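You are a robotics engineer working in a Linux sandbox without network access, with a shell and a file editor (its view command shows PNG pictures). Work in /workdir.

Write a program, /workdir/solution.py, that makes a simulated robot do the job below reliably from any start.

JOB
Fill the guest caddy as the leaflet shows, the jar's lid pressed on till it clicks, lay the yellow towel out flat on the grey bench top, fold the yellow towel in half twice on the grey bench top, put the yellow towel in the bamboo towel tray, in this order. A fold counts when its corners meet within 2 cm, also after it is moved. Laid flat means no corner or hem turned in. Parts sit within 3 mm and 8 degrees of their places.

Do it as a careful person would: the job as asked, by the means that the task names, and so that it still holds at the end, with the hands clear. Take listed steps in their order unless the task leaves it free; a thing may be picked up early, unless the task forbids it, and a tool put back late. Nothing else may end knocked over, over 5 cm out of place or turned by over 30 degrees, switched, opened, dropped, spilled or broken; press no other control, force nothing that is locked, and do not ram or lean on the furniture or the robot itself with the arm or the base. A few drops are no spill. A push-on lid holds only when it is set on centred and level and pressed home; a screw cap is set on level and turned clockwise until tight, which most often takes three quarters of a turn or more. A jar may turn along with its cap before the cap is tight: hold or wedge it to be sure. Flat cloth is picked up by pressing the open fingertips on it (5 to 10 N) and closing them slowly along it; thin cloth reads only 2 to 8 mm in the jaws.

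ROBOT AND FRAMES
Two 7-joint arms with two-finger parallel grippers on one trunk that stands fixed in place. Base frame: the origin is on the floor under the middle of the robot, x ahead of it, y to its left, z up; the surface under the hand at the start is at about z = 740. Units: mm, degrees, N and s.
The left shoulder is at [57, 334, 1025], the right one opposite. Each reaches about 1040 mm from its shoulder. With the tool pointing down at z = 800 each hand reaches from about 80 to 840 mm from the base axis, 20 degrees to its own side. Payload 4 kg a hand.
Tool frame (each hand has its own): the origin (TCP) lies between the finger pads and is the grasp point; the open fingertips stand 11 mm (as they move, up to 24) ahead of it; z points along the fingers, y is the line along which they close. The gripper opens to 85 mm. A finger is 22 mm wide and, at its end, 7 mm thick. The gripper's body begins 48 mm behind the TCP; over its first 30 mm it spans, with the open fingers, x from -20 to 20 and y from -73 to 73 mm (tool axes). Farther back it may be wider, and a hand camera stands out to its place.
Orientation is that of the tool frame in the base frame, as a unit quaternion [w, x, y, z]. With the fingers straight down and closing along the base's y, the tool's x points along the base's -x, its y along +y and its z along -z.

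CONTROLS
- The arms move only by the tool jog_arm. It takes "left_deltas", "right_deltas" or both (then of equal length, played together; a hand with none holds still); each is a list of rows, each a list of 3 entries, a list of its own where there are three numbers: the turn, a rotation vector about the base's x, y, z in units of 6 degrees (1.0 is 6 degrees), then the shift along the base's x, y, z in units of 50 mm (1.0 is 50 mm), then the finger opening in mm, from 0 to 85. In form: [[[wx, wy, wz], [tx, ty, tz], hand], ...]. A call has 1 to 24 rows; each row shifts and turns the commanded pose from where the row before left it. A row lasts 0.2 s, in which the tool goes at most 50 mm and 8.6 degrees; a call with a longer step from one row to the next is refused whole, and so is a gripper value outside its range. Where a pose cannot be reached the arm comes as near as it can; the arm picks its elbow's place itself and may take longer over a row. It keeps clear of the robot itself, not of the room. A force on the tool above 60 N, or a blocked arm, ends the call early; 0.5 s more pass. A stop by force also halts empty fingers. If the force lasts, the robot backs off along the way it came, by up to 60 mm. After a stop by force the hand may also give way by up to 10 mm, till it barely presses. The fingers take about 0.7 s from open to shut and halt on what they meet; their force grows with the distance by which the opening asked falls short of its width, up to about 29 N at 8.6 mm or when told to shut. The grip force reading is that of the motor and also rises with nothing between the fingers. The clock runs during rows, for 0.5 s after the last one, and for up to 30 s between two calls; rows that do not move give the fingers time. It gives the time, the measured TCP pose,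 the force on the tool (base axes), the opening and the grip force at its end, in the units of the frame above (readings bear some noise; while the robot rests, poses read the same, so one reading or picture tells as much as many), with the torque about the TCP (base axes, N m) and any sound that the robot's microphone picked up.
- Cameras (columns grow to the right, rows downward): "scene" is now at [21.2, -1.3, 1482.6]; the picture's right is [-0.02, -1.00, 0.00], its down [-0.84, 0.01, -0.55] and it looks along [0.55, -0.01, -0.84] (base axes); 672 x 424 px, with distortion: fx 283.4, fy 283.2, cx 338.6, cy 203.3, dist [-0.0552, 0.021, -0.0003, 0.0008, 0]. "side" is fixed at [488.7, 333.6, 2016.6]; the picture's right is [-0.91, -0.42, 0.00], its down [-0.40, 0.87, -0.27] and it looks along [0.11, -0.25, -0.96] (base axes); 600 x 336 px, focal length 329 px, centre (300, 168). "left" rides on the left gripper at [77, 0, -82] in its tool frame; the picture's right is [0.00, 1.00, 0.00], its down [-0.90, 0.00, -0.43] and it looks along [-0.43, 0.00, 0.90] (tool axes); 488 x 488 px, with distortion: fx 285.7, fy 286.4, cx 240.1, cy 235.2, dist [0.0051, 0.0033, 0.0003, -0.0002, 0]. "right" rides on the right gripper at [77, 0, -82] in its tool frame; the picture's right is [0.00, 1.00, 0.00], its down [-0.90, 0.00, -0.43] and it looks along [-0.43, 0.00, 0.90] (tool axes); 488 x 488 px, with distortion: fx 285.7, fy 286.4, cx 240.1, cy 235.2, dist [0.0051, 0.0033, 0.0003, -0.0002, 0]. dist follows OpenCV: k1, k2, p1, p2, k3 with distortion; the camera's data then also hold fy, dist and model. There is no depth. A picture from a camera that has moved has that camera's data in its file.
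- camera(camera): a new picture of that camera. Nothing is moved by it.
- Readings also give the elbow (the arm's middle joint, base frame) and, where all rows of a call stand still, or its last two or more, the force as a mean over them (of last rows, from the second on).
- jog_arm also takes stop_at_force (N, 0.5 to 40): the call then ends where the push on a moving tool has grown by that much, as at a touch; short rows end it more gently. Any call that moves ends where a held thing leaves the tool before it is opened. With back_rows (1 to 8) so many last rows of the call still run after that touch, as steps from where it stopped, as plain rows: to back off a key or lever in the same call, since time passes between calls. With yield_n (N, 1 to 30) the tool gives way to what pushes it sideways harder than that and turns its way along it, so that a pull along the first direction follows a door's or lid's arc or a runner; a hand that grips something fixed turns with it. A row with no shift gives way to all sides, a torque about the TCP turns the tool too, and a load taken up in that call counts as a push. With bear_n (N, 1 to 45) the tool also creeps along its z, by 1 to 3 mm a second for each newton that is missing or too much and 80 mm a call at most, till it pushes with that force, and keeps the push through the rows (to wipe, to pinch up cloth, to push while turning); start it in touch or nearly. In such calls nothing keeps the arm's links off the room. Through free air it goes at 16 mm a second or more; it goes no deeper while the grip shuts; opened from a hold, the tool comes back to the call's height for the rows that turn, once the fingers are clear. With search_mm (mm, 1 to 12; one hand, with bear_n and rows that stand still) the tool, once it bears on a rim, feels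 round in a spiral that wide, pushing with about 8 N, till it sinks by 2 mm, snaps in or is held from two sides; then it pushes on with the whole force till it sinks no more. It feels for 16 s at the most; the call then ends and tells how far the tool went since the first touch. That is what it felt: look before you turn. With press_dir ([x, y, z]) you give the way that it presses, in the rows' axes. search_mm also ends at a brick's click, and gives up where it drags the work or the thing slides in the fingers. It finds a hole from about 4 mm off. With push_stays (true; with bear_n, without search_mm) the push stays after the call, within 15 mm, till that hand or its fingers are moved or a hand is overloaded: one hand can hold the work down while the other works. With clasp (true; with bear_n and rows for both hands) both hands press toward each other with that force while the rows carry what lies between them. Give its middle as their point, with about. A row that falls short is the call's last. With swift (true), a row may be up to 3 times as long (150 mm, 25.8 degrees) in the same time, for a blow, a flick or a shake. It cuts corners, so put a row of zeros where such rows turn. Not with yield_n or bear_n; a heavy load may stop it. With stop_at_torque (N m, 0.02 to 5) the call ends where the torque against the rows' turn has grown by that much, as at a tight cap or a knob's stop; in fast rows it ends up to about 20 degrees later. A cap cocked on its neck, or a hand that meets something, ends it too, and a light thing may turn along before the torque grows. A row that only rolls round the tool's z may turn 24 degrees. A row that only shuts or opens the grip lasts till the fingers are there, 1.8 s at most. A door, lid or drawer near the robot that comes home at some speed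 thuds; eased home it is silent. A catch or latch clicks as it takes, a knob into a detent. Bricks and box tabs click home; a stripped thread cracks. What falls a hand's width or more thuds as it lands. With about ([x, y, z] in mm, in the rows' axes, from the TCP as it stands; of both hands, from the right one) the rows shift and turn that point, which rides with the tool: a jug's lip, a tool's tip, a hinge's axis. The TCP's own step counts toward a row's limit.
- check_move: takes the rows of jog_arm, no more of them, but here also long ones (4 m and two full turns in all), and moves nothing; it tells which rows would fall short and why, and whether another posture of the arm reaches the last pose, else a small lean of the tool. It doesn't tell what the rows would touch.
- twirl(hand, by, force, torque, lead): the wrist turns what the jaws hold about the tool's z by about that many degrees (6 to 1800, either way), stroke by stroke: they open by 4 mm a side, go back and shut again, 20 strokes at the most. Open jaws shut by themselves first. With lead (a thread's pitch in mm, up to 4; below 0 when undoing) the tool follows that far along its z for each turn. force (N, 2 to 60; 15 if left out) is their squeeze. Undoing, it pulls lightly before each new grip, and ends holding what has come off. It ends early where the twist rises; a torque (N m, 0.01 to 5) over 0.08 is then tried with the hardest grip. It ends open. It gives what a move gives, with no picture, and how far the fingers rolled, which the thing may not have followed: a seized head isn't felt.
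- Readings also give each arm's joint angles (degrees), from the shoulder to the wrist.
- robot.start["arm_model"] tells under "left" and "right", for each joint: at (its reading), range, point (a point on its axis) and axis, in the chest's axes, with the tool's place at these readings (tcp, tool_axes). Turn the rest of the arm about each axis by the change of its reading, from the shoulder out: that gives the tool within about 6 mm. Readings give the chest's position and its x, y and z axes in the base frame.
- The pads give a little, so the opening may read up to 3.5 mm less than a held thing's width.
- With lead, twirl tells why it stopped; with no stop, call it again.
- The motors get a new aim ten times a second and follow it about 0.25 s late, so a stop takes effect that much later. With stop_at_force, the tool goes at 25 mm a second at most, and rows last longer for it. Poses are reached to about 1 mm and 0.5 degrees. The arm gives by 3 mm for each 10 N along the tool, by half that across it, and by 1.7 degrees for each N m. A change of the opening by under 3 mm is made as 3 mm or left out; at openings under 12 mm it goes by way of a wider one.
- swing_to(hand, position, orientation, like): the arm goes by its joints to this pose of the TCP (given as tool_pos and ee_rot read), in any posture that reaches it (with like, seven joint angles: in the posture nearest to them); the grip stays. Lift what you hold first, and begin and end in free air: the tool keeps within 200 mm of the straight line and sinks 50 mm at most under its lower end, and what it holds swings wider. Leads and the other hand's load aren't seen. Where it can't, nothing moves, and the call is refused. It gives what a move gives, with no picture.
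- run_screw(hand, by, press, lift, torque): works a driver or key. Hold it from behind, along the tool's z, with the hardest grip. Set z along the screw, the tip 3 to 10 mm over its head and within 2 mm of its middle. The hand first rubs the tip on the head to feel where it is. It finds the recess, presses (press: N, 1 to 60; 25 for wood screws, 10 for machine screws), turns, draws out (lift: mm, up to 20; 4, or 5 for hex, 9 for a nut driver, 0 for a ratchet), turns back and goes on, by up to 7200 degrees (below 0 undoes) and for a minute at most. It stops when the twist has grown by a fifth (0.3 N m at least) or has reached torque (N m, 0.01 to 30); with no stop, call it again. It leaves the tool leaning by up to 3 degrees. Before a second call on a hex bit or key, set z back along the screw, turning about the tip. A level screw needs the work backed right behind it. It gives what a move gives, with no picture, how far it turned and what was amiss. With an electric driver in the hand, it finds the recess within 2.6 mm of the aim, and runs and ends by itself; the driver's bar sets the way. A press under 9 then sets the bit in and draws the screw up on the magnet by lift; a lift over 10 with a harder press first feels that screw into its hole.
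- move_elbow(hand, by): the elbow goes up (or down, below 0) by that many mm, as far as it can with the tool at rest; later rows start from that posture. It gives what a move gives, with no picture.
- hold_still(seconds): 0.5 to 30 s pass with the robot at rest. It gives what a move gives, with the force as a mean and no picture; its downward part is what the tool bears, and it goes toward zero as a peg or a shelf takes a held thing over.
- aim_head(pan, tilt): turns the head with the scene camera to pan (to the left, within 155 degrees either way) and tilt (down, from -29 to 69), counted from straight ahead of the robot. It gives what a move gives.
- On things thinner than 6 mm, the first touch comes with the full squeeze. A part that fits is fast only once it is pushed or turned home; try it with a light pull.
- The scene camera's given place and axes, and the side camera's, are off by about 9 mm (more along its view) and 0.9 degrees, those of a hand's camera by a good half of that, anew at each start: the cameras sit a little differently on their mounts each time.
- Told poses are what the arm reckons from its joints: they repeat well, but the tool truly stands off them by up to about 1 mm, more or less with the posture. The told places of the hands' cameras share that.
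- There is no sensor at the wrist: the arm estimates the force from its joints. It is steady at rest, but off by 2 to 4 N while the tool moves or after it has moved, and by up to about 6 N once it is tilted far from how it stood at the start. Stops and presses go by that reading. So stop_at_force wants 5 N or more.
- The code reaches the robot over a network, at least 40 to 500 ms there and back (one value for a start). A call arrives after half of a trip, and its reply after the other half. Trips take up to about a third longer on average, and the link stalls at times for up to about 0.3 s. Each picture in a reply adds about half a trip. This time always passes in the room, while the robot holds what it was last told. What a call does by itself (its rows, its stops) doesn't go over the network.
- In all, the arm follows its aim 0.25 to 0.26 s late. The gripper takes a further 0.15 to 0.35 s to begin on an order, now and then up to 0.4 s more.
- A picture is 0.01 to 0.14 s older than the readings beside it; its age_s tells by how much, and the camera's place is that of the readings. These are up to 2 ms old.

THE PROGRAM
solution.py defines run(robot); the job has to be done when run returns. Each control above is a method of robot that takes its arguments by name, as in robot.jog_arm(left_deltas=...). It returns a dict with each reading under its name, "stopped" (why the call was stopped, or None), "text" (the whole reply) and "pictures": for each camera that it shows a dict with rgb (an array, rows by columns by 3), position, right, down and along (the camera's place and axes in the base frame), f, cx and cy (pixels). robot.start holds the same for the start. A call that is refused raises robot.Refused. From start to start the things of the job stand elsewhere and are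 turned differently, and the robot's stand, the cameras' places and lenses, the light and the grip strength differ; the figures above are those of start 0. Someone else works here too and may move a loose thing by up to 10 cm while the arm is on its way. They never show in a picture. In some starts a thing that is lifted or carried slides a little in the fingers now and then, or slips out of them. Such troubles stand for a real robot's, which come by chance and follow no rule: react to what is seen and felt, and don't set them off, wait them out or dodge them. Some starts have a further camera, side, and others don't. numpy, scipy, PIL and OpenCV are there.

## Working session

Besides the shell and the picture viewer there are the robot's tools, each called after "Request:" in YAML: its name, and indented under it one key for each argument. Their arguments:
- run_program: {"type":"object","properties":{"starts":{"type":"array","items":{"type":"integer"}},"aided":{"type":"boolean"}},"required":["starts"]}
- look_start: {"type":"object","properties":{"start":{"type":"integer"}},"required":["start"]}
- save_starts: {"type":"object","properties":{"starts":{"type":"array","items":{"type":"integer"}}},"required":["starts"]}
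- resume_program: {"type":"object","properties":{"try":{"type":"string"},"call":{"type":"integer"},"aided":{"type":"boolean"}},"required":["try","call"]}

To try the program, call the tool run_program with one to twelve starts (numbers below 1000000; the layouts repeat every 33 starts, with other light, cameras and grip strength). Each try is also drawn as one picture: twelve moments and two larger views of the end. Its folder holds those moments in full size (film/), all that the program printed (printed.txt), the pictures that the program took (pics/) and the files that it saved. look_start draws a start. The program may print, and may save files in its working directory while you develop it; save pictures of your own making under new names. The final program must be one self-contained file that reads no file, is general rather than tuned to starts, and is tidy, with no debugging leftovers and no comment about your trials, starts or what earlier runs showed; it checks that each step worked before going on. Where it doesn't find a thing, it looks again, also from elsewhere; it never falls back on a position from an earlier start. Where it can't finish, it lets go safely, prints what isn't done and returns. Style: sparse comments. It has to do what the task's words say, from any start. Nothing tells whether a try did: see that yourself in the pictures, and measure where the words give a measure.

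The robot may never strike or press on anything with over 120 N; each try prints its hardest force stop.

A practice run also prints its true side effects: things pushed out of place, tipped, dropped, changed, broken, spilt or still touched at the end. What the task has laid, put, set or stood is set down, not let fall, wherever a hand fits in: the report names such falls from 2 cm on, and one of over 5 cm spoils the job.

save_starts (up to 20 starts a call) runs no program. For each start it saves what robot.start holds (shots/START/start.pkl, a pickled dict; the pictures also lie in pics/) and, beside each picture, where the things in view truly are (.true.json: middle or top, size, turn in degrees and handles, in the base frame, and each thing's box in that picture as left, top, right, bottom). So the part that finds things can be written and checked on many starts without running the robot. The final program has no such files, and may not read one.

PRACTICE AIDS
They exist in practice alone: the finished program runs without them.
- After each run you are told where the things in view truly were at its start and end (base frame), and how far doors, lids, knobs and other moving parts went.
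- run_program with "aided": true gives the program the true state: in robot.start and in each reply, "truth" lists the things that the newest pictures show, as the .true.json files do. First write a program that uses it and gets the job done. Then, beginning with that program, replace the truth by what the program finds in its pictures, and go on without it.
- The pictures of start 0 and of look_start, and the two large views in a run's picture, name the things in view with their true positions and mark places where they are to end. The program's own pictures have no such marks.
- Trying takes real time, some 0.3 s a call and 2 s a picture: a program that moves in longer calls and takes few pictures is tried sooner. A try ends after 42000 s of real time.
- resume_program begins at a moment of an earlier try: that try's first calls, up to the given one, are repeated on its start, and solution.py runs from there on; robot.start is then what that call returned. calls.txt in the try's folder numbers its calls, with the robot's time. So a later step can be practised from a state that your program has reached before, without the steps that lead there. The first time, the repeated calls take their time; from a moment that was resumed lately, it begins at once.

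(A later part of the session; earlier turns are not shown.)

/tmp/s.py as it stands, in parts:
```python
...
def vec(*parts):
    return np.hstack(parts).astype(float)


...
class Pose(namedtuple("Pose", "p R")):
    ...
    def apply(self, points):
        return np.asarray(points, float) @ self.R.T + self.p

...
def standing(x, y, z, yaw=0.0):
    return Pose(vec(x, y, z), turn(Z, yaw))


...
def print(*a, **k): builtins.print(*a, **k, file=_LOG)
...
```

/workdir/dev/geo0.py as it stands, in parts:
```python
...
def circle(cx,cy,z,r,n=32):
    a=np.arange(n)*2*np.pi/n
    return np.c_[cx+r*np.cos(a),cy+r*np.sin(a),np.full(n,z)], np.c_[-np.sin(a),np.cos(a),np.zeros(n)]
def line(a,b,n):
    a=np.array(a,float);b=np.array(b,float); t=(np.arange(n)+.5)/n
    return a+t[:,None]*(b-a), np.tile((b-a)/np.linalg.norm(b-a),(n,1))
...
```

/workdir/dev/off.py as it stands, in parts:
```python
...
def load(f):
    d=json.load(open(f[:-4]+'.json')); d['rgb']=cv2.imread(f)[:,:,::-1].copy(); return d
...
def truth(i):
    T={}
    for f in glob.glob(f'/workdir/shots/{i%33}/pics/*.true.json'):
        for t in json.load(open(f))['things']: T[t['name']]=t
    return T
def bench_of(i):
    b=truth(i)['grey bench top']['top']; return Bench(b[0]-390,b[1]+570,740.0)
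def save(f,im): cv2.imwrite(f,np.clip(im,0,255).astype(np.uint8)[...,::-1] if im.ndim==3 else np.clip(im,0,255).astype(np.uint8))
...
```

```bash
cd /workdir; ls runs | tr '\n' ' '; echo; ls runs/016*/ runs/016*/pics; cat dev/strip.py dev/mont.py dev/lg.sh dev/g.sh dev/mock.py dev/mockall.sh dev/fake3.py; python3 - <<'E'
import json,glob
for f in glob.glob('/workdir/shots/0/pics/*scene*.true.json'):
    d=json.load(open(f))
    for t in d['things']:
        if 'towel' in t['name']: print(t)
E
```

```text
003_start0 004_start0 005_start0 006_start0 007_start0 007_start1 007_start2 008_start0 008_start1 008_start10 008_start11 008_start2 008_start3 008_start4 008_start5 008_start6 008_start7 008_start8 008_start9 009_start11 010_start11 011_start11 012_start11 013_start11 014_start11 015_start11 016_start11 017_start33 017_start34 017_start35 017_start36 017_start37 017_start38 017_start39 017_start40 017_start41 017_start42 017_start49 017_start63 
runs/016_start11/:
calls.txt
film
film.png
log.txt
pics
printed.txt
solution.py

runs/016_start11/pics:
064_scene.json
064_scene.png
073_scene.json
073_scene.png
075_scene.json
075_scene.png
078_left.json
078_left.png
079_right.json
079_right.png
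084_right.json
084_right.png
import cv2,numpy as np,glob,sys
# strip.py cols rundir first last : pictures of a run in one sheet
cols=int(sys.argv[1]); fs=[f for f in sorted(glob.glob(sys.argv[2]+'/pics/*.png')) if not f.split('/')[-1].startswith('000')][int(sys.argv[3]):int(sys.argv[4]) or None]
ims=[]
for f in fs:
    im=cv2.imread(f); im=im[50:290,300:540] if 'scene' in f else im[30:400,60:430]
    im=cv2.resize(im,(300,300),interpolation=cv2.INTER_CUBIC); cv2.putText(im,f.split('/')[-1][:-4],(3,12),0,.45,(0,0,255)); ims.append(im)
while len(ims)%cols: ims.append(ims[0]*0)
cv2.imwrite('/workdir/v/a.png',np.vstack([np.hstack(ims[i:i+cols]) for i in range(0,len(ims),cols)]))
import sys, cv2, numpy as np, os
# usage: mont.py out cols scale rot files...
out,cols,scale,rot=sys.argv[1],int(sys.argv[2]),float(sys.argv[3]),int(sys.argv[4])
ims=[]
for f in sys.argv[5:]:
    im=cv2.imread(f)
    if rot: im=np.ascontiguousarray(im[::-1,::-1])
    im=cv2.resize(im,None,fx=scale,fy=scale,interpolation=cv2.INTER_CUBIC if scale>1 else cv2.INTER_AREA)
    cv2.putText(im,os.path.basename(f)[:-4],(4,14),0,0.5,(0,0,255),1)
    ims.append(im)
H=max(i.shape[0] for i in ims); W=max(i.shape[1] for i in ims)
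ims=[cv2.copyMakeBorder(i,0,H-i.shape[0],0,W-i.shape[1],cv2.BORDER_CONSTANT) for i in ims]
while len(ims)%cols: ims.append(ims[0]*0)
cv2.imwrite(out,np.vstack([np.hstack(ims[r:r+cols]) for r in range(0,len(ims),cols)]))
#!/bin/bash
# lg.sh RUNDIR [regex] : short view of a log
grep -E "${2:-FOLD|bear_n|stopped|ELBOW|Trouble|Error|camera scene|outline|plan}" $1/log.txt | sed -e 's/j\[[^]]*\]//g' -e "s/{'bear_n.*-1\]}//" -e 's/  */ /g' | cut -c1-${3:-200}
#!/bin/bash
# g.sh RUNPREFIX REGEX [width]
cd /workdir/runs; for d in $1*; do grep -E "$2" $d/log.txt | sed -e 's/  */ /g' -e 's/\[ /[/g' -e "s/^/${d##*start}:/" | cut -c1-${3:-160}; done
import pickle,json,glob,sys,time
class Mock:
    class Refused(Exception): pass
    def __init__(s,i,ns):
        s.ns=ns; s.start=pickle.load(open(f'/workdir/shots/{i}/start.pkl','rb')); T={}
        for f in glob.glob(f'/workdir/shots/{i}/pics/*.true.json'):
            for t in json.load(open(f))['things']: T[t['name']]=t
        s.start['truth']=list(T.values()); np=ns['np']
        s.st={k:v for k,v in s.start.items() if k not in('arm_model','pictures')}
        s.ch={h:ns['Chain'](s.start['arm_model'][h],np.array(s.start['chest position'])) for h in('left','right')}
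        s.q={h:np.array(s.start['arm_model'][h]['at']) for h in s.ch}
    def rep(s):
        for h in s.ch:
            p=s.ch[h].forward(s.q[h])[0]; x,y,z,w=s.ns['Rotation'].from_matrix(p.R).as_quat()
            s.st.update({h+'_tool_pos':list(p.p),h+'_ee_rot':[w,x,y,z],h+'_joint angles':list(s.q[h])})
        s.st['text']=''; return dict(s.st,pictures={})
    def jog_arm(s,**k):
        np=s.ns['np']
        for h in s.ch:
            rows=k.get(h+'_deltas')
            if not rows: continue
            assert len(rows)<=24
            p=s.ch[h].forward(s.q[h])[0]; worst=99
            for w,t,g in rows:
                k3=3 if k.get('swift') else 1; assert np.linalg.norm(w)*6<=8.6*k3 and np.linalg.norm(t)<=1.0001*k3
                p=s.ns['Pose'](p.p+50*np.array(t),s.ns['turn'](w,6)@p.R)
                s.q[h],e=s.ch[h].settle(s.q[h],p,10); worst=min(worst,s.ch[h].margin(s.q[h]) if e<3 else -99)
            if worst<3: print('   !!!!! LIMIT',h,worst)
            s.st[h+'_opening']=max(g,3.5)
        gap=s.ns['apart'](*[s.ch[h].body(s.q[h]) for h in s.ch])
        if gap<25: print('   !!!!! ARMS',round(gap))
        return s.rep()
    def swing_to(s,hand,position,orientation,like):
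        s.q[hand]=s.ns['np'].array(like); return s.rep()
    def hold_still(s,seconds): return s.rep()
    def camera(s,camera): return {'pictures':{camera:s.start['pictures'][camera]},'stopped':None,'text':''}
if __name__=='__main__':
    ns={}; exec(compile(open(sys.argv[2] if len(sys.argv)>2 else '/workdir/solution.py').read(),'solution.py','exec'),ns)
    t=time.time(); ns['run'](Mock(int(sys.argv[1]),ns)); print(time.time()-t)
#!/bin/bash
# mockall.sh FAKE [starts] : plans of all layouts with the kinematic mock
cd /workdir; cat solution.py dev/$1 > /tmp/s.py; shift
one(){ V=0 N=$1 python3 dev/mock.py $1 /tmp/s.py > /tmp/mock_$1.txt 2>&1; }; export -f one
echo ${@:-$(seq 0 32)} | tr ' ' '\n' | OMP_NUM_THREADS=1 xargs -P2 -I{} bash -c 'one {}'
_seq=[[(340,-205,60)],[(170,0,-100)],[(310,-105,188)],[(70,-15,-45),(70,-315,45),(470,-15,-135),(470,-315,135)],[(270,-15,-45),(270,-315,45),(470,-15,-135),(470,-315,135)],[(0,0,0)]]
class Outline:
    def __init__(s,v,b,z):
        s.corners=[Corner(vec(b.front+x,b.middle+y),toward(a)[:2],90,[X,X]) for x,y,a in _seq.pop(0)]; s.area=120000; s.blind=np.zeros(1); s.middle=np.zeros(2)
SHOW_TOWEL=False
{'name': 'yellow towel', 'centre': [638.0, -74.0, 762.0], 'corners': [[608.0, 18.0, 760.0], [550.0, -215.0, 747.0], [598.0, -216.0, 745.0], [742.0, -32.0, 759.0]], 'top_z': 804.0, 'own_corners': [[625.0, 11.0, 743.0], [557.0, -100.0, 752.0], [550.0, -215.0, 747.0], [670.0, 14.0, 776.0]], 'lies_open': 0.25, 'box': [335, 149, 408, 195]}
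{'name': 'bamboo towel tray', 'top': [630.0, -450.0, 746.0], 'size': [196.0, 246.0], 'yaw': -90.0}
```

View /workdir/start0/pics/000_scene.png

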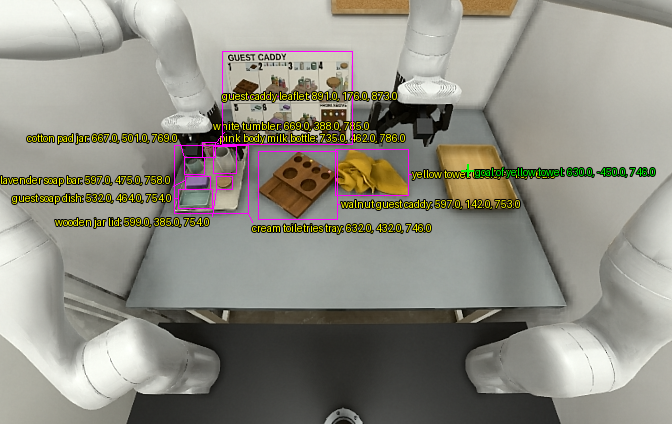

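```bash
cd /workdir; python3 dev/strip.py 3 runs/016_start11 0 0; cp v/a.png v/b.png; ls runs/015_start11/pics runs/014_start11/pics | grep png | tr '\n' ' '; python3 dev/strip.py 5 runs/015_start11 0 0; dev/lg.sh runs/016_start11 '.' 230 | tail -30
```

```text
064_scene.png 072_scene.png 074_scene.png 080_right.png 081_scene.png 087_right.png 088_scene.png 092_scene.png 098_right.png 099_scene.png 103_scene.png 108_right.png 110_scene.png 114_scene.png 119_right.png 121_scene.png 125_scene.png 064_scene.png 079_right.png 087_scene.png 089_scene.png 090_left.png 091_right.png 097_right.png 098_scene.png 104_scene.png 106_scene.png 110_right.png 111_scene.png wall clock 1798581728.1205323
 plan 1.1 [('right', -90, 0), ('left', 90, 0)]
#1 jog_a t=109.7 w=8 r [ 354. -344.8 848.8] F[-0.6 -0.5 0.3] o52.1 
#2 jog_a t=113.7 w=15 l [327.7 -73.3 849.8] F[3.7 0. 2.2] o52.8 
#3 jog_a t=115.2 w=20 l [326. -74.3 768.1] F[0. 0. 1.6] o52.8 r [ 353.8 -345. 768.7] F[-0.3 -0.1 2.1] o52.1 
#4 jog_a t=119.5 w=58 l [347.2 -73.8 767.4] F[-2. -0.7 11. ] o4.8 r [ 375. -343. 767.6] F[-2.9 -1.2 8.9] o4.1 
#5 jog_a t=123.0 w=103 l [513.2 -57.7 893.1] F[ 1.5 -1.4 2.2] o4.3 r [ 539.1 -325.6 894.3] F[-2. -2.1 -0.4] o4.1 
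#6 jog_a t=125.5 w=138 l [629.4 -48.4 780.2] F[-0.3 1.1 4.7] o4.3 r [ 656.9 -313.2 781.2] F[-2.7 -1.4 0.9] o4.1 
#7 camera scene ('[[686, -26, 745], [688, -308, 743], [643, -325, 751], [612, -38, 751]]', 0.5, 771.0)
#8 jog_a t=127.1 w=158 l [629. -48. 779.7] F[-2.4 1.9 2.8] o24.0 r [ 656.3 -313.4 779.6] F[-1.8 -0.8 0.2] o24.0 
#9 camera scene ('[[682, -24, 743], [689, -308, 743], [633, -326, 752], [601, -39, 754]]', 0.5, 764.0)
#10 jog_a t=129.2 w=175 l [630.9 -47.6 819.4] F[-0.7 -1.7 0.5] o24.5 r [ 656.1 -313.1 821. ] F[-0.6 -0.9 -2.8] o24.0 
#11 jog_a t=130.9 w=185 l [576.9 -54. 777.3] F[-0.6 -0.8 0.1] o0.0 r [ 604.1 -318.7 776.6] F[-0.1 -1.1 -0.1] o0.0 
#12 camera left ('[[683, -24, 743], [689, -309, 743], [630, -326, 757], [623, -39, 775]]', 0.5, 775.0)
#13 camera right ('[[683, -24, 743], [689, -309, 743], [630, -326, 757], [623, -39, 775]]', 0.5, 775.0)
#14 jog_a t=135.2 w=215 l [686.8 -41.3 853.1] F[ 1.1 -1.7 1.8] o0.0 r [ 716.2 -307.6 850. ] F[-0.5 -1.1 -2. ] o0.0 
#15 jog_a t=139.0 w=224 l [ 380.1 349.7 1020.7] F[-0.3 -0.2 1.9] o0.0 
#16 jog_a t=141.3 w=231 r [ 595. -160.5 1069.7] F[ 0.2 -1.1 -0.2] o0.0 
#17 camera right ('[[683, -24, 743], [692, -307, 743], [662, -322, 772], [680, -31, 750]]', 0.5, 775.0)
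 outline area 51501 blind 0.25 [685. -31.] a85 s193/278 [490. -48.] a88 s314/194
FOLD1 [-3. -7.] [-30. -15.]
```

View /workdir/v/b.png

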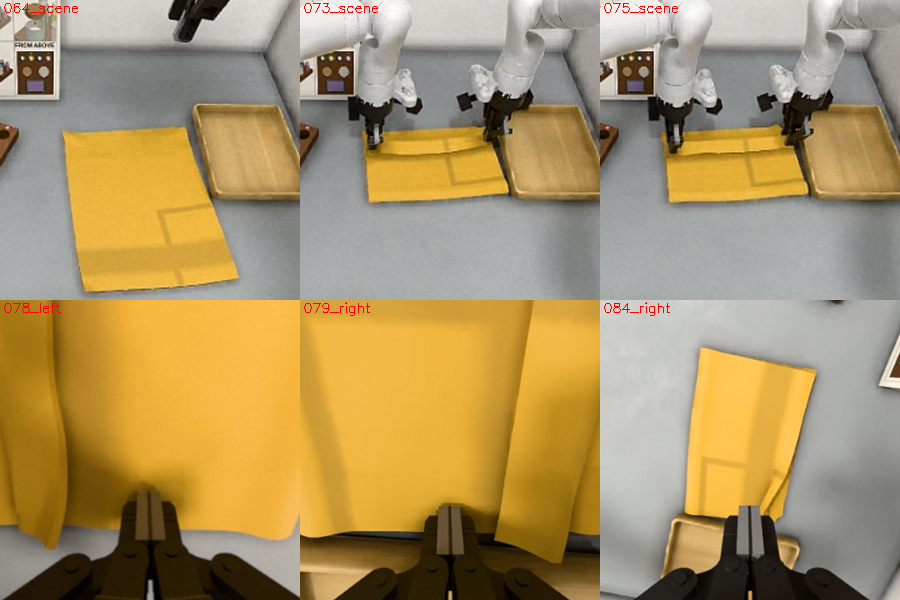

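View /workdir/v/a.png

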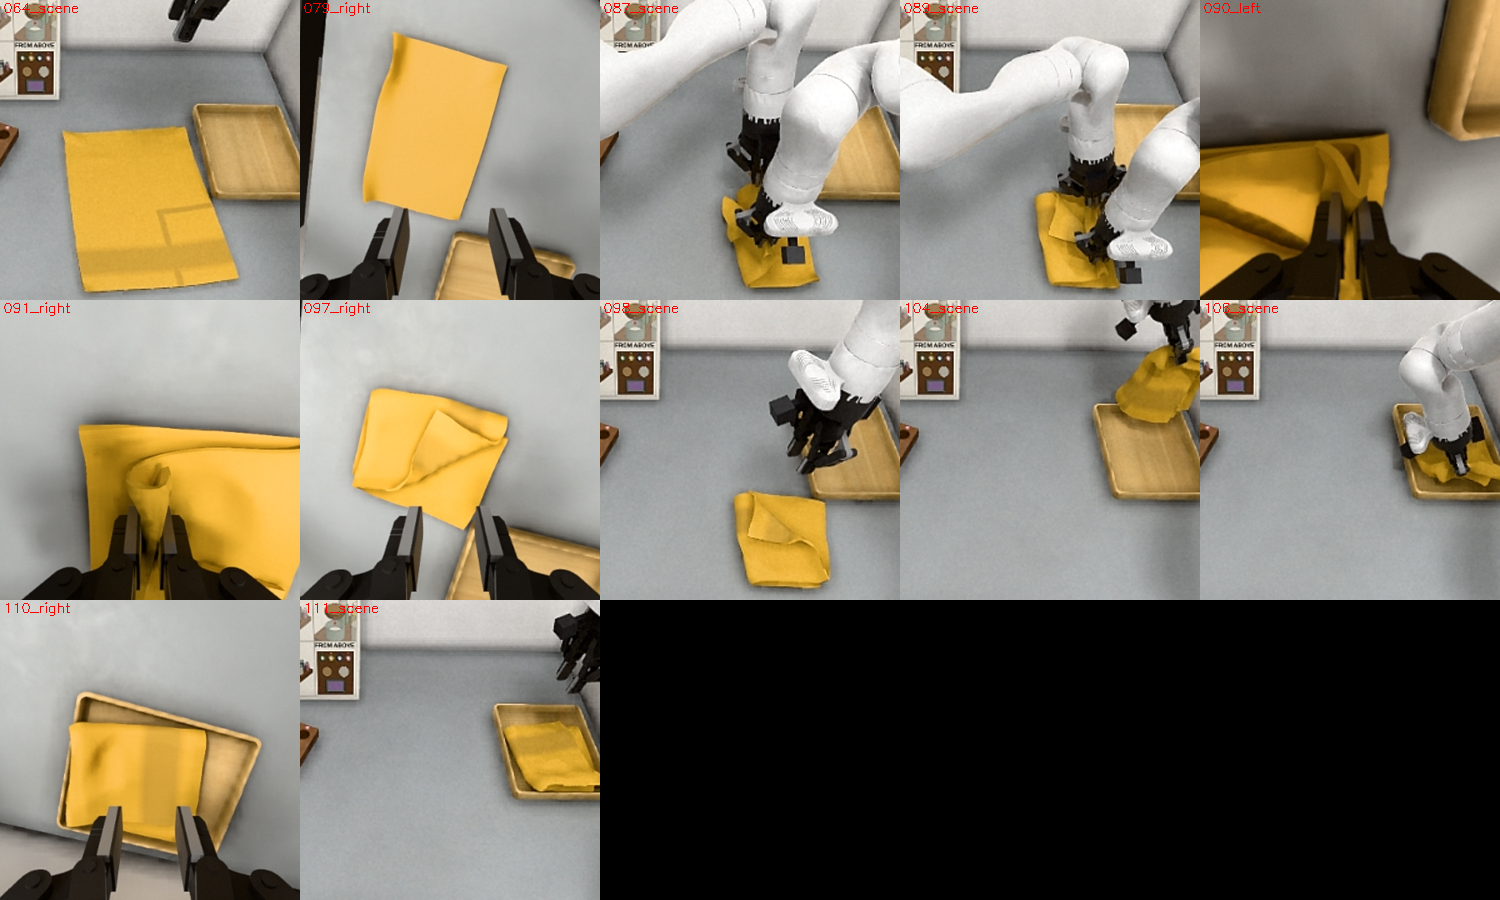

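```bash
cd /workdir; for r in 011 012 013 014 015; do echo == $r; dev/lg.sh runs/${r}_start11 'FOLD|bear_n|camera' 150 | cut -c1-140; done; tail -32 runs/014_start11/solution.py
```

```text
== 011
#4 jog_a t=125.5 w=115 l [327.6 -75.8 767.7] F[ 2.4 -1.6 7.4] o6.5 r [ 354.6 -345. 767.6] F[-0.8 0.5 10.5] o5.5 
#6 camera scene ('[[671, -23, 743], [700, -319, 743], [527, -340, 875], [495, -44, 877]]', 0.52, 906.0)
#8 camera scene ('[[671, -23, 744], [700, -319, 743], [658, -328, 760], [626, -33, 761]]', 0.48, 789.0)
#9 camera left ('[[671, -23, 744], [700, -319, 743], [658, -328, 760], [626, -33, 762]]', 0.48, 790.0)
#10 camera right ('[[671, -23, 744], [700, -319, 743], [658, -328, 761], [626, -33, 762]]', 0.48, 790.0)
#15 camera right ('[[671, -23, 744], [700, -318, 743], [653, -328, 758], [620, -35, 760]]', 0.48, 780.0)
#16 camera scene ('[[671, -23, 744], [700, -318, 743], [653, -328, 758], [620, -35, 760]]', 0.48, 780.0)
FOLD1 3 [-51. -12.] [-61. -6.] 780.0
== 012
#4 jog_a t=126.2 w=163 l [309.8 -98.1 768.5] F[ 2.7 -1.8 7.7] o0.0 r [ 338.4 -323.9 769.1] F[-0.9 2.7 8.4] o7.7 
== 013
#4 jog_a t=119.7 w=47 l [ 311.3 -117.1 767.5] F[0.8 0.4 8.2] o4.3 r [ 331.4 -305.7 767.6] F[ 0.3 -3.8 9.8] o4.1 
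#6 camera scene ('[[682, -25, 743], [688, -308, 743], [526, -297, 868], [501, -81, 874]]', 0.49, 906.0)
#8 camera scene ('[[687, -24, 744], [696, -304, 742], [676, -293, 752], [648, -61, 754]]', 0.44, 777.0)
#9 camera left ('[[687, -24, 744], [696, -304, 742], [676, -293, 752], [648, -61, 754]]', 0.44, 777.0)
#10 camera right ('[[687, -24, 744], [696, -304, 742], [676, -293, 752], [648, -61, 754]]', 0.44, 777.0)
== 014
#4 jog_a t=125.3 w=108 l [492.1 -61. 767.6] F[ 1.4 -1.8 7.8] o5.3 r [ 519. -329.8 767.6] F[ 0.1 -0.9 7.2] o4.1 
#6 camera scene ('[[548, -18, 766], [546, -315, 767], [540, -321, 768], [519, -36, 771]]', 0.08, 964.0)
#8 camera scene ('[[522, -22, 749], [518, -319, 743], [504, -325, 743], [514, -28, 743]]', 0.51, 772.0)
#13 camera right ('[[522, -22, 749], [518, -319, 743], [504, -325, 743], [514, -28, 743]]', 0.51, 774.0)
#14 camera scene ('[[522, -22, 749], [518, -319, 743], [504, -325, 743], [514, -28, 743]]', 0.51, 774.0)
FOLD1 [-8. -6.] [-14. -6.]
#17 jog_a t=149.1 w=237 r [ 503. -188.7 771.3] F[-1. -1.9 8.2] o4.3 
#19 camera right ('[[550, -72, 745], [546, -252, 743], [519, -306, 743], [530, -48, 743]]', 0.45, 829.0)
#20 camera scene ('[[550, -72, 745], [546, -252, 743], [519, -306, 743], [530, -48, 743]]', 0.45, 829.0)
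FOLD test 0 4.3
#24 camera scene ('[[548, -57, 745], [547, -260, 743], [517, -313, 743], [526, -36, 743]]', 0.47, 781.0)
#27 jog_a t=164.0 w=324 r [ 481.8 -273.6 770.5] F[ 3.8 -0.9 8.8] o7.9 
#29 camera right ('[[552, -74, 744], [488, -263, 792], [493, -305, 809], [531, -51, 743]]', 0.41, 828.0)
#30 camera scene ('[[552, -74, 744], [488, -263, 792], [494, -305, 809], [531, -51, 743]]', 0.41, 828.0)
FOLD test 1 7.2
#34 camera scene ('[[552, -72, 745], [521, -285, 743], [501, -320, 763], [531, -50, 743]]', 0.46, 789.0)
#37 jog_a t=177.9 w=422 r [ 524.8 -100.8 769.5] F[-0.9 2.8 9.5] o4.8 
#39 camera right ('[[541, -104, 843], [541, -283, 743], [514, -322, 752], [516, -90, 802]]', 0.42, 843.0)
#40 camera scene ('[[541, -104, 843], [541, -283, 743], [514, -322, 752], [516, -90, 802]]', 0.42, 843.0)
FOLD test 2 4.8
#44 camera scene ('[[570, -73, 744], [540, -284, 743], [513, -323, 753], [555, -45, 744]]', 0.47, 785.0)
#47 jog_a t=192.0 w=512 r [ 504.2 -174.5 769.4] F[ 4. -1.1 7.4] o7.7 
#49 camera right ('[[564, -124, 780], [561, -249, 770], [553, -279, 743], [560, -104, 743]]', 0.39, 851.0)
#50 camera scene ('[[564, -125, 779], [561, -249, 770], [553, -280, 743], [560, -104, 743]]', 0.39, 851.0)
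FOLD test 3 7.7
#54 camera scene ('[[586, -80, 747], [570, -269, 749], [553, -298, 743], [573, -55, 746]]', 0.46, 793.0)
== 015
#4 jog_a t=131.1 w=238 l [492.2 -60.7 767.7] F[0.9 0.3 7.9] o5.3 r [ 519.7 -329.1 767.8] F[-1.7 -1.9 8. ] o4.1 
#11 camera right ('[[500, -24, 752], [500, -320, 743], [484, -325, 743], [476, -40, 742]]', 0.51, 775.0)
FOLD1 [-24. -16.] [-16. -5.]
#15 jog_a t=161.0 w=399 l [474.2 -82.7 772.9] F[-0.5 2.1 9.5] o6.5 r [347.5 -68.9 770.9] F[ 1.6 3.1 10.1] o10.3 
#17 camera scene ('[[500, -191, 836], [499, -314, 743], [483, -319, 743], [391, -161, 760]]', 0.28, 875.0)
#19 camera scene ('[[504, -276, 758], [498, -320, 743], [482, -325, 743], [400, -191, 769]]', 0.25, 792.0)
#20 camera left ('[[504, -276, 758], [498, -320, 743], [482, -325, 743], [400, -191, 769]]', 0.25, 793.0)
#21 camera right ('[[505, -276, 758], [498, -320, 743], [482, -325, 743], [400, -191, 769]]', 0.25, 793.0)
#26 camera right ('[[491, -370, 743], [499, -319, 743], [482, -324, 743], [400, -191, 765]]', 0.3, 785.0)
#27 camera scene ('[[491, -370, 743], [499, -319, 743], [482, -324, 743], [400, -191, 765]]', 0.3, 785.0)
FOLD2 [[9.0, -46.0], [17.0, 5.0], [0.0, 0.0], [-82.0, 133.0]]
#30 jog_a t=186.8 w=584 r [ 361.9 -238.2 775.8] F[-5.4 -0.9 9.3] o13.9 
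#32 camera scene ('[[708, -543, 804], [688, -505, 800], [676, -489, 794], [725, -500, 813]]', 0.09, 986.0)
#34 camera scene ('[[703, -541, 749], [677, -507, 750], [670, -491, 749], [710, -495, 762]]', 0.25, 803.0)
#38 camera right ('[[703, -542, 749], [677, -507, 750], [670, -491, 749], [710, -495, 762]]', 0.29, 790.0)
#39 camera scene ('[[703, -542, 749], [677, -507, 750], [670, -491, 749], [710, -495, 762]]', 0.29, 790.0)
FOLD3 [[33.0, -51.0], [7.0, -16.0], [0.0, 0.0], [40.0, -4.0]]
        o = {k: v for k, v in a.items() if k not in ('left_deltas', 'right_deltas', 'position', 'orientation', 'like', 'hand')}
        extra = {k: v for k, v in r.items() if not k.startswith(('left_', 'right_', 'chest', 'head', 'truth', 'pictures', 'text', 'time_s', 'stopped')) and 'joints allow' not in k}
        print(f'#{self.n} {control[:5]} t={r["time_s"]} w={_time.time()-_T0:.0f}', o or '', *[f'{h.name[0]} {h.pose.p} j{np.round(h.joints).astype(int)} F{h.force} o{h.opening}' for h in hs], (r['stopped'] or '')[:110], extra or '')
    return r
Rig.call = _logged
SHOW_TOWEL = True
def truth_bench(robot):
    for t in robot.start.get('truth', []): TRUTH[t['name']] = t
    b = TRUTH['grey bench top']['top']
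    return Bench(b[0] - 390, b[1] + 570, 740.0)
def note(view, o):
    print('   outline area %.0f' % o.area, 'blind %.2f' % o.blind.mean(), *['%s a%d s%d/%d' % (c.p.round(), c.angle, norm(c.sides[0]), norm(c.sides[1])) for c in o.corners])
def corners(): return np.array(TRUTH['yellow towel']['own_corners'],float)[:,:2]
@guarded
def run(robot):
    rig=Rig(robot); b=rig.bench=truth_bench(robot); L,R=rig.hands
    w=TowelWork(rig,b.middle-170)
    c=np.array([[685,-29],[714,-322],[324,-359],[295,-66.]])
    u=unit(c[2]-c[3]); v=unit(c[0]-c[3])
    P={L:Pinch((c[0]+c[3])/2+11*u,heading(v),follow=0),R:Pinch((c[1]+c[2])/2-11*u,heading(v),follow=0)}
    path=lambda hold:[Spot(vec(b.front+x,b.middle-165+hold.hand.side*(136-s)),h,a) for x,h,a,s in ((290,120,5,3),(340,215,0,3),(330,205,0,2),(300,175,0,2),(170,45,0,1),(130,16,0,1))]
    w.pinch(P,path); w.carry(path,slice(2)); rig.picture('scene'); w.carry(path,slice(2,None),step=25); rig.picture('scene'); w.release(L,R,opening=45)
    w.park(L); w.survey(R,w.at(230,-165),-75,330); rig.picture('scene'); d=corners()
    print('FOLD1',d[3]-d[0],d[2]-d[1])
    for k in range(4):
        d=corners(); fl,fr=(d[3]+d[0])/2,(d[2]+d[1])/2; u=unit(fr-fl); v=vec(u[1],-u[0])
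        if 'V' in os.environ: fl,fr,u,v=vec(540,-30),vec(540,-324),vec(0,-1),vec(-1,0)
        p=[Pinch((fl+fr)/2+16*u+13*v,heading(u),6,follow=0),hem_pinch(fr,v,-u,thickness=6),Pinch(fl+22*u+13*v,heading(u),6,56,6),Pinch((fl+fr)/2+22*v,heading(v),6,56,6)][k]
        try: w.pinch({R:p},lambda h:[])
        except Trouble as e: print('Trouble',e); w.release(R); continue
        low=R.pose; R.shift(70*Z,may_stop=True); rig.picture('right'); rig.picture('scene'); print('FOLD test',k,R.opening)
        R.move(low.shifted(5*Z)); w.release(R,opening=45); rig.picture('scene')
```

```bash
cd /workdir; ls runs/008_start3 runs/008_start3/pics | tr '\n' ' '; for i in 0 1 2 3 4 5 6 7 8 9 10 11; do echo "== $i"; grep -E "outline|span|peak|length|Trouble|Error" runs/008_start$i/printed.txt | cut -c1-130 | sed -n '3,8p'; done
```

```text
runs/008_start3: calls.txt film film.png pics printed.txt solution.py  runs/008_start3/pics: 000_left.json 000_left.png 000_right.json 000_right.png 000_scene.json 000_scene.png 000_side.json 000_side.png 004_right.json 004_right.png 014_scene.json 014_scene.png 016_left.json 016_left.png 023_scene.json 023_scene.png 027_scene.json 027_scene.png 032_scene.json 032_scene.png 037_right.json 037_right.png 038_scene.json 038_scene.png == 0
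<run_path>.Trouble: the pinch caught no cloth
== 1
length 470.0669347229238
span 459.66897914719544 [np.float64(29.920170798565547), np.float64(47.93739413484357)]
   outline area 67441 blind 0.00 [ 258. -442.] a32 s57/281 [ 501. -257.] a94 s79/305 [ 507. -127.] a93 s238/79 [325.  37.] a70 s40
peak [ 506.6 -127.4] 264.70081082765313
    raise Trouble("the pinch caught no cloth")
<run_path>.Trouble: the pinch caught no cloth
== 2
<run_path>.Trouble: the pinch caught no cloth
== 3
length 442.50040348701816
span 426.43610816322473 [np.float64(34.37075675938458), np.float64(31.364004121742703)]
   outline area 25665 blind 0.02 [ 261. -459.] a60 s16/14 [ 330. -412.] a97 s25/64 [ 369. -345.] a17 s36/32 [396. -82.] a81 s111/2
peak [395.9 -82.5] 130.3734465671111
    raise Trouble("the pinch caught no cloth")
<run_path>.Trouble: the pinch caught no cloth
== 4
length 459.7975939555946
span 470.0002381018687 [np.float64(30.098376622670635), np.float64(38.13765194173867)]
   outline area 59163 blind 0.00 [ 276. -432.] a55 s41/18 [ 489. -259.] a94 s89/219 [482. -96.] a90 s184/94 [304.  17.] a92 s23/43
peak [481.5 -95.6] 232.9118916728356
    raise Trouble("the pinch caught no cloth")
<run_path>.Trouble: the pinch caught no cloth
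== 5
length 465.2349809347618
span 479.3020595048453 [np.float64(31.023435139867306), np.float64(27.779598182081315)]
   outline area 61537 blind 0.03 [ 265. -428.] a40 s136/48 [ 482. -238.] a92 s59/204 [501. -97.] a92 s234/105
peak [501.  -96.9] 255.20504858596834
    raise Trouble("the pinch caught no cloth")
<run_path>.Trouble: the pinch caught no cloth
== 6
length 472.19576805684636
span 478.5980344227434 [np.float64(29.61640502161349), np.float64(29.31048730996031)]
   outline area 64281 blind 0.02 [ 267. -437.] a40 s107/58 [ 494. -260.] a93 s70/239 [ 505. -111.] a94 s244/100
peak [ 504.5 -111. ] 265.1113898707241
    raise Trouble("the pinch caught no cloth")
<run_path>.Trouble: the pinch caught no cloth
== 7
length 470.38708230452454
span 477.1340473389347 [np.float64(29.675605210998462), np.float64(29.829318986438096)]
   outline area 63228 blind 0.02 [ 262. -435.] a44 s294/50 [ 479. -234.] a93 s39/288 [ 508. -111.] a92 s249/105 [268.   2.] a133 s
peak [ 507.6 -111.2] 267.3324525777651
    raise Trouble("the pinch caught no cloth")
<run_path>.Trouble: the pinch caught no cloth
== 8
length 451.3121033576429
span 467.800908682234 [np.float64(30.307791013554077), np.float64(38.80641653296934)]
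   outline area 54969 blind 0.00 [ 267. -437.] a43 s242/256 [ 443. -275.] a128 s73/233 [ 489. -118.] a95 s235/104 [291.  16.] a67 
peak [ 488.7 -117.6] 250.50619470735438
    raise Trouble("the pinch caught no cloth")
<run_path>.Trouble: the pinch caught no cloth
== 9
length 466.60309458164426
span 480.46694130874204 [np.float64(29.92672270364023), np.float64(26.842101073334533)]
   outline area 51234 blind 0.03 [ 269. -401.] a121 s32/175 [ 294. -427.] a86 s115/35 [ 419. -265.] a131 s29/152 [ 498. -104.] a93
peak [ 497.6 -104.2] 256.61132434492333
    raise Trouble(self.stopped)
<run_path>.Trouble: stopped in row 4 (right hand): the held thing left the tool; the commanded pose is now the measured one
== 10
length 453.72071110454254
span 479.63426329181084 [np.float64(29.01304542875813), np.float64(28.901181357764955)]
   outline area 65442 blind 0.03 [ 270. -436.] a44 s284/42 [ 464. -230.] a98 s30/281 [ 493. -127.] a120 s59/93
peak [ 492.6 -126.7] 264.7259850137979
span 247.28255830666964 [np.float64(28.901181357764955), np.float64(26.0)]
   outline area 107147 blind 0.14 [ 718. -311.] a100 s249/34 [684. -21.] a47 s43/37 [323. -44.] a90 s285/328
== 11
length 446.1105041520953
span 475.86807788704874 [np.float64(32.70591380396113), np.float64(29.604348921576705)]
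   outline area 64680 blind 0.03 [ 260. -433.] a55 s270/17 [ 489. -244.] a129 s64/43 [ 487. -145.] a131 s32/54 [ 482. -116.] a138 
peak [ 487.4 -144.6] 270.43839641424086
span 247.42351059834846 [np.float64(29.604348921576705), np.float64(26.0)]
   outline area 111177 blind 0.15 [ 698. -330.] a101 s38/75 [685. -36.] a78 s392/104 [293. -73.] a91 s269/392
```

```bash
cd /workdir; cat > dev/t13.py <<'E'
from off import *
im=np.full((700,1140,3),255,np.uint8)
px=lambda p:(int(570-p[1]),int(700-p[0]))
for i in range(33):
    T=truth(i); b=bench_of(i); o=vec(b.front,b.middle,0)
    c=T['walnut guest caddy']; P=standing(*c['centre'][:2],0,c['yaw'])
    if i==0: print(c)
    s=c['size']; k=P.apply(np.array([[1,1,0],[1,-1,0],[-1,-1,0],[-1,1,0]])*[s[0]/2,s[1]/2,0])-o
    cv2.polylines(im,[np.array([px(p) for p in k])],True,(120,60,0))
    t=T['bamboo towel tray']; k2=standing(*t['top'][:2],0,t['yaw']).apply(np.array([[1,1,0],[1,-1,0],[-1,-1,0],[-1,1,0]])*[105,130,0])-o
    cv2.polylines(im,[np.array([px(p) for p in k2])],True,(0,160,0))
    w=T['yellow towel']; cv2.polylines(im,[np.array([px(vec(p)-o) for p in w['corners']])],True,(230,200,0))
    cv2.circle(im,px(vec(w['own_corners'][2])-o),3,(255,0,0),-1)
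    print(i,int(b.middle),int(k[:,1].min()),end=' | ')
for x in range(0,700,100): cv2.line(im,px((x,-570)),px((x,570)),(220,220,220))
for y in range(-500,600,100): cv2.line(im,px((0,y)),px((700,y)),(220,220,220) if y else (0,0,0))
save('/workdir/v/a.png',im)
E
cd dev; python3 t13.py
```

```text
{'name': 'walnut guest caddy', 'centre': [597.0, 142.0, 753.0], 'size': [170.0, 200.0, 26.0], 'yaw': -128.0, 'tilt': 0, 'foot_top_z': [740.0, 766.0], 'box': [15, 150, 219, 331]}
0 -10 23 | Traceback (most recent call last):
  File "/workdir/dev/t13.py", line 10, in <module>
    t=T['bamboo towel tray']; k2=standing(*t['top'][:2],0,t['yaw']).apply(np.array([[1,1,0],[1,-1,0],[-1,-1,0],[-1,1,0]])*[105,130,0])-o
                                           ~^^^^^^^
KeyError: 'top'
```

View /workdir/v/a.png

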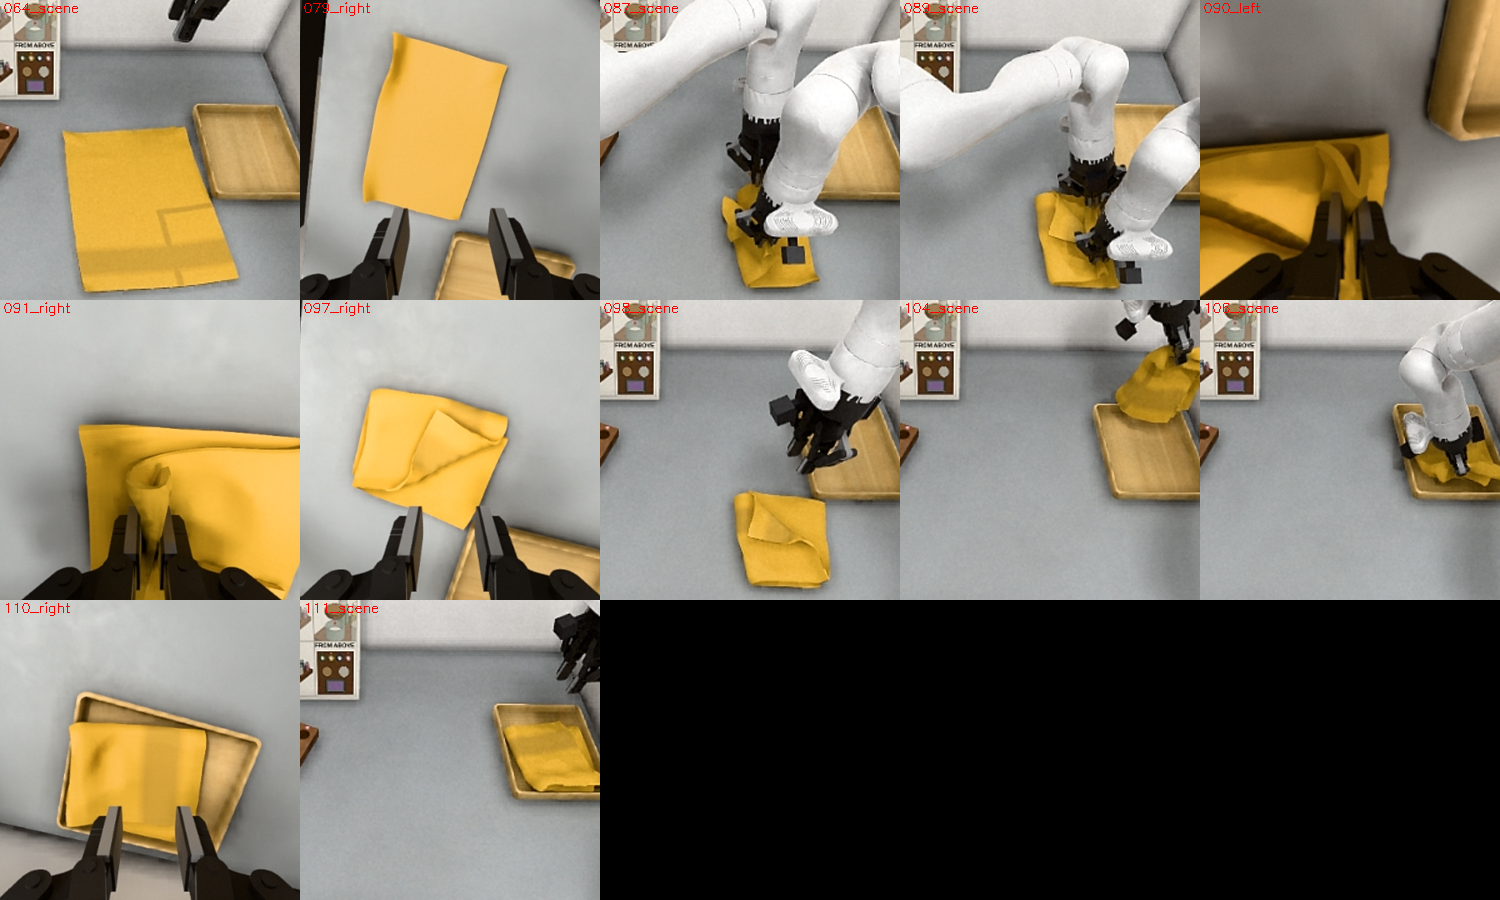

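```bash
cd /workdir/dev; sed -i "s/t\['top'\]\[:2\],0,t\['yaw'\]/t.get('top',t.get('centre'))[:2],0,t['yaw']/; s/if i==0: print(c)/if i==1: print(T['bamboo towel tray'])/" t13.py; python3 t13.py; cd ..; python3 dev/mont.py v/b.png 4 0.75 0 runs/008_start{3,4,5,6,7,8,9,10}/pics/*_right.png 2>/dev/null; python3 - <<'E'
import glob,cv2,numpy as np
ims=[]
for i in (1,3,4,5,8,9):
    fs=sorted(glob.glob(f'/workdir/runs/008_start{i}/pics/*.png')); fs=[f for f in fs if '/000' not in f]
    r=[f for f in fs if 'right' in f]; l=[f for f in fs if 'left' in f]
    ims.append(np.vstack([cv2.resize(cv2.imread(f)[20:420,44:444],(260,260),interpolation=cv2.INTER_AREA) for f in (r[0],l[0],r[1])]))
cv2.imwrite('/workdir/v/b.png',np.hstack(ims))
E
```

```text
0 -10 23 | {'name': 'bamboo towel tray', 'centre': [630.0, -450.0, 754.0], 'size': [210.0, 260.0, 28.0], 'yaw': -90.0, 'tilt': 0, 'foot_top_z': [740.0, 768.0]}
1 -10 38 | 2 -10 46 | 3 -60 62 | 4 -10 43 | 5 -10 38 | 6 -10 52 | 7 -10 8 | 8 -10 45 | 9 -10 57 | 10 -10 74 | 11 -10 83 | 12 -60 30 | 13 -10 37 | 14 -10 48 | 15 -10 39 | 16 -110 36 | 17 -110 28 | 18 -10 60 | 19 -10 64 | 20 -10 7 | 21 -10 62 | 22 -10 47 | 23 -10 68 | 24 40 30 | 25 40 60 | 26 -10 49 | 27 -60 67 | 28 -60 64 | 29 40 49 | 30 90 27 | 31 -60 25 | 32 90 11 | 
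```

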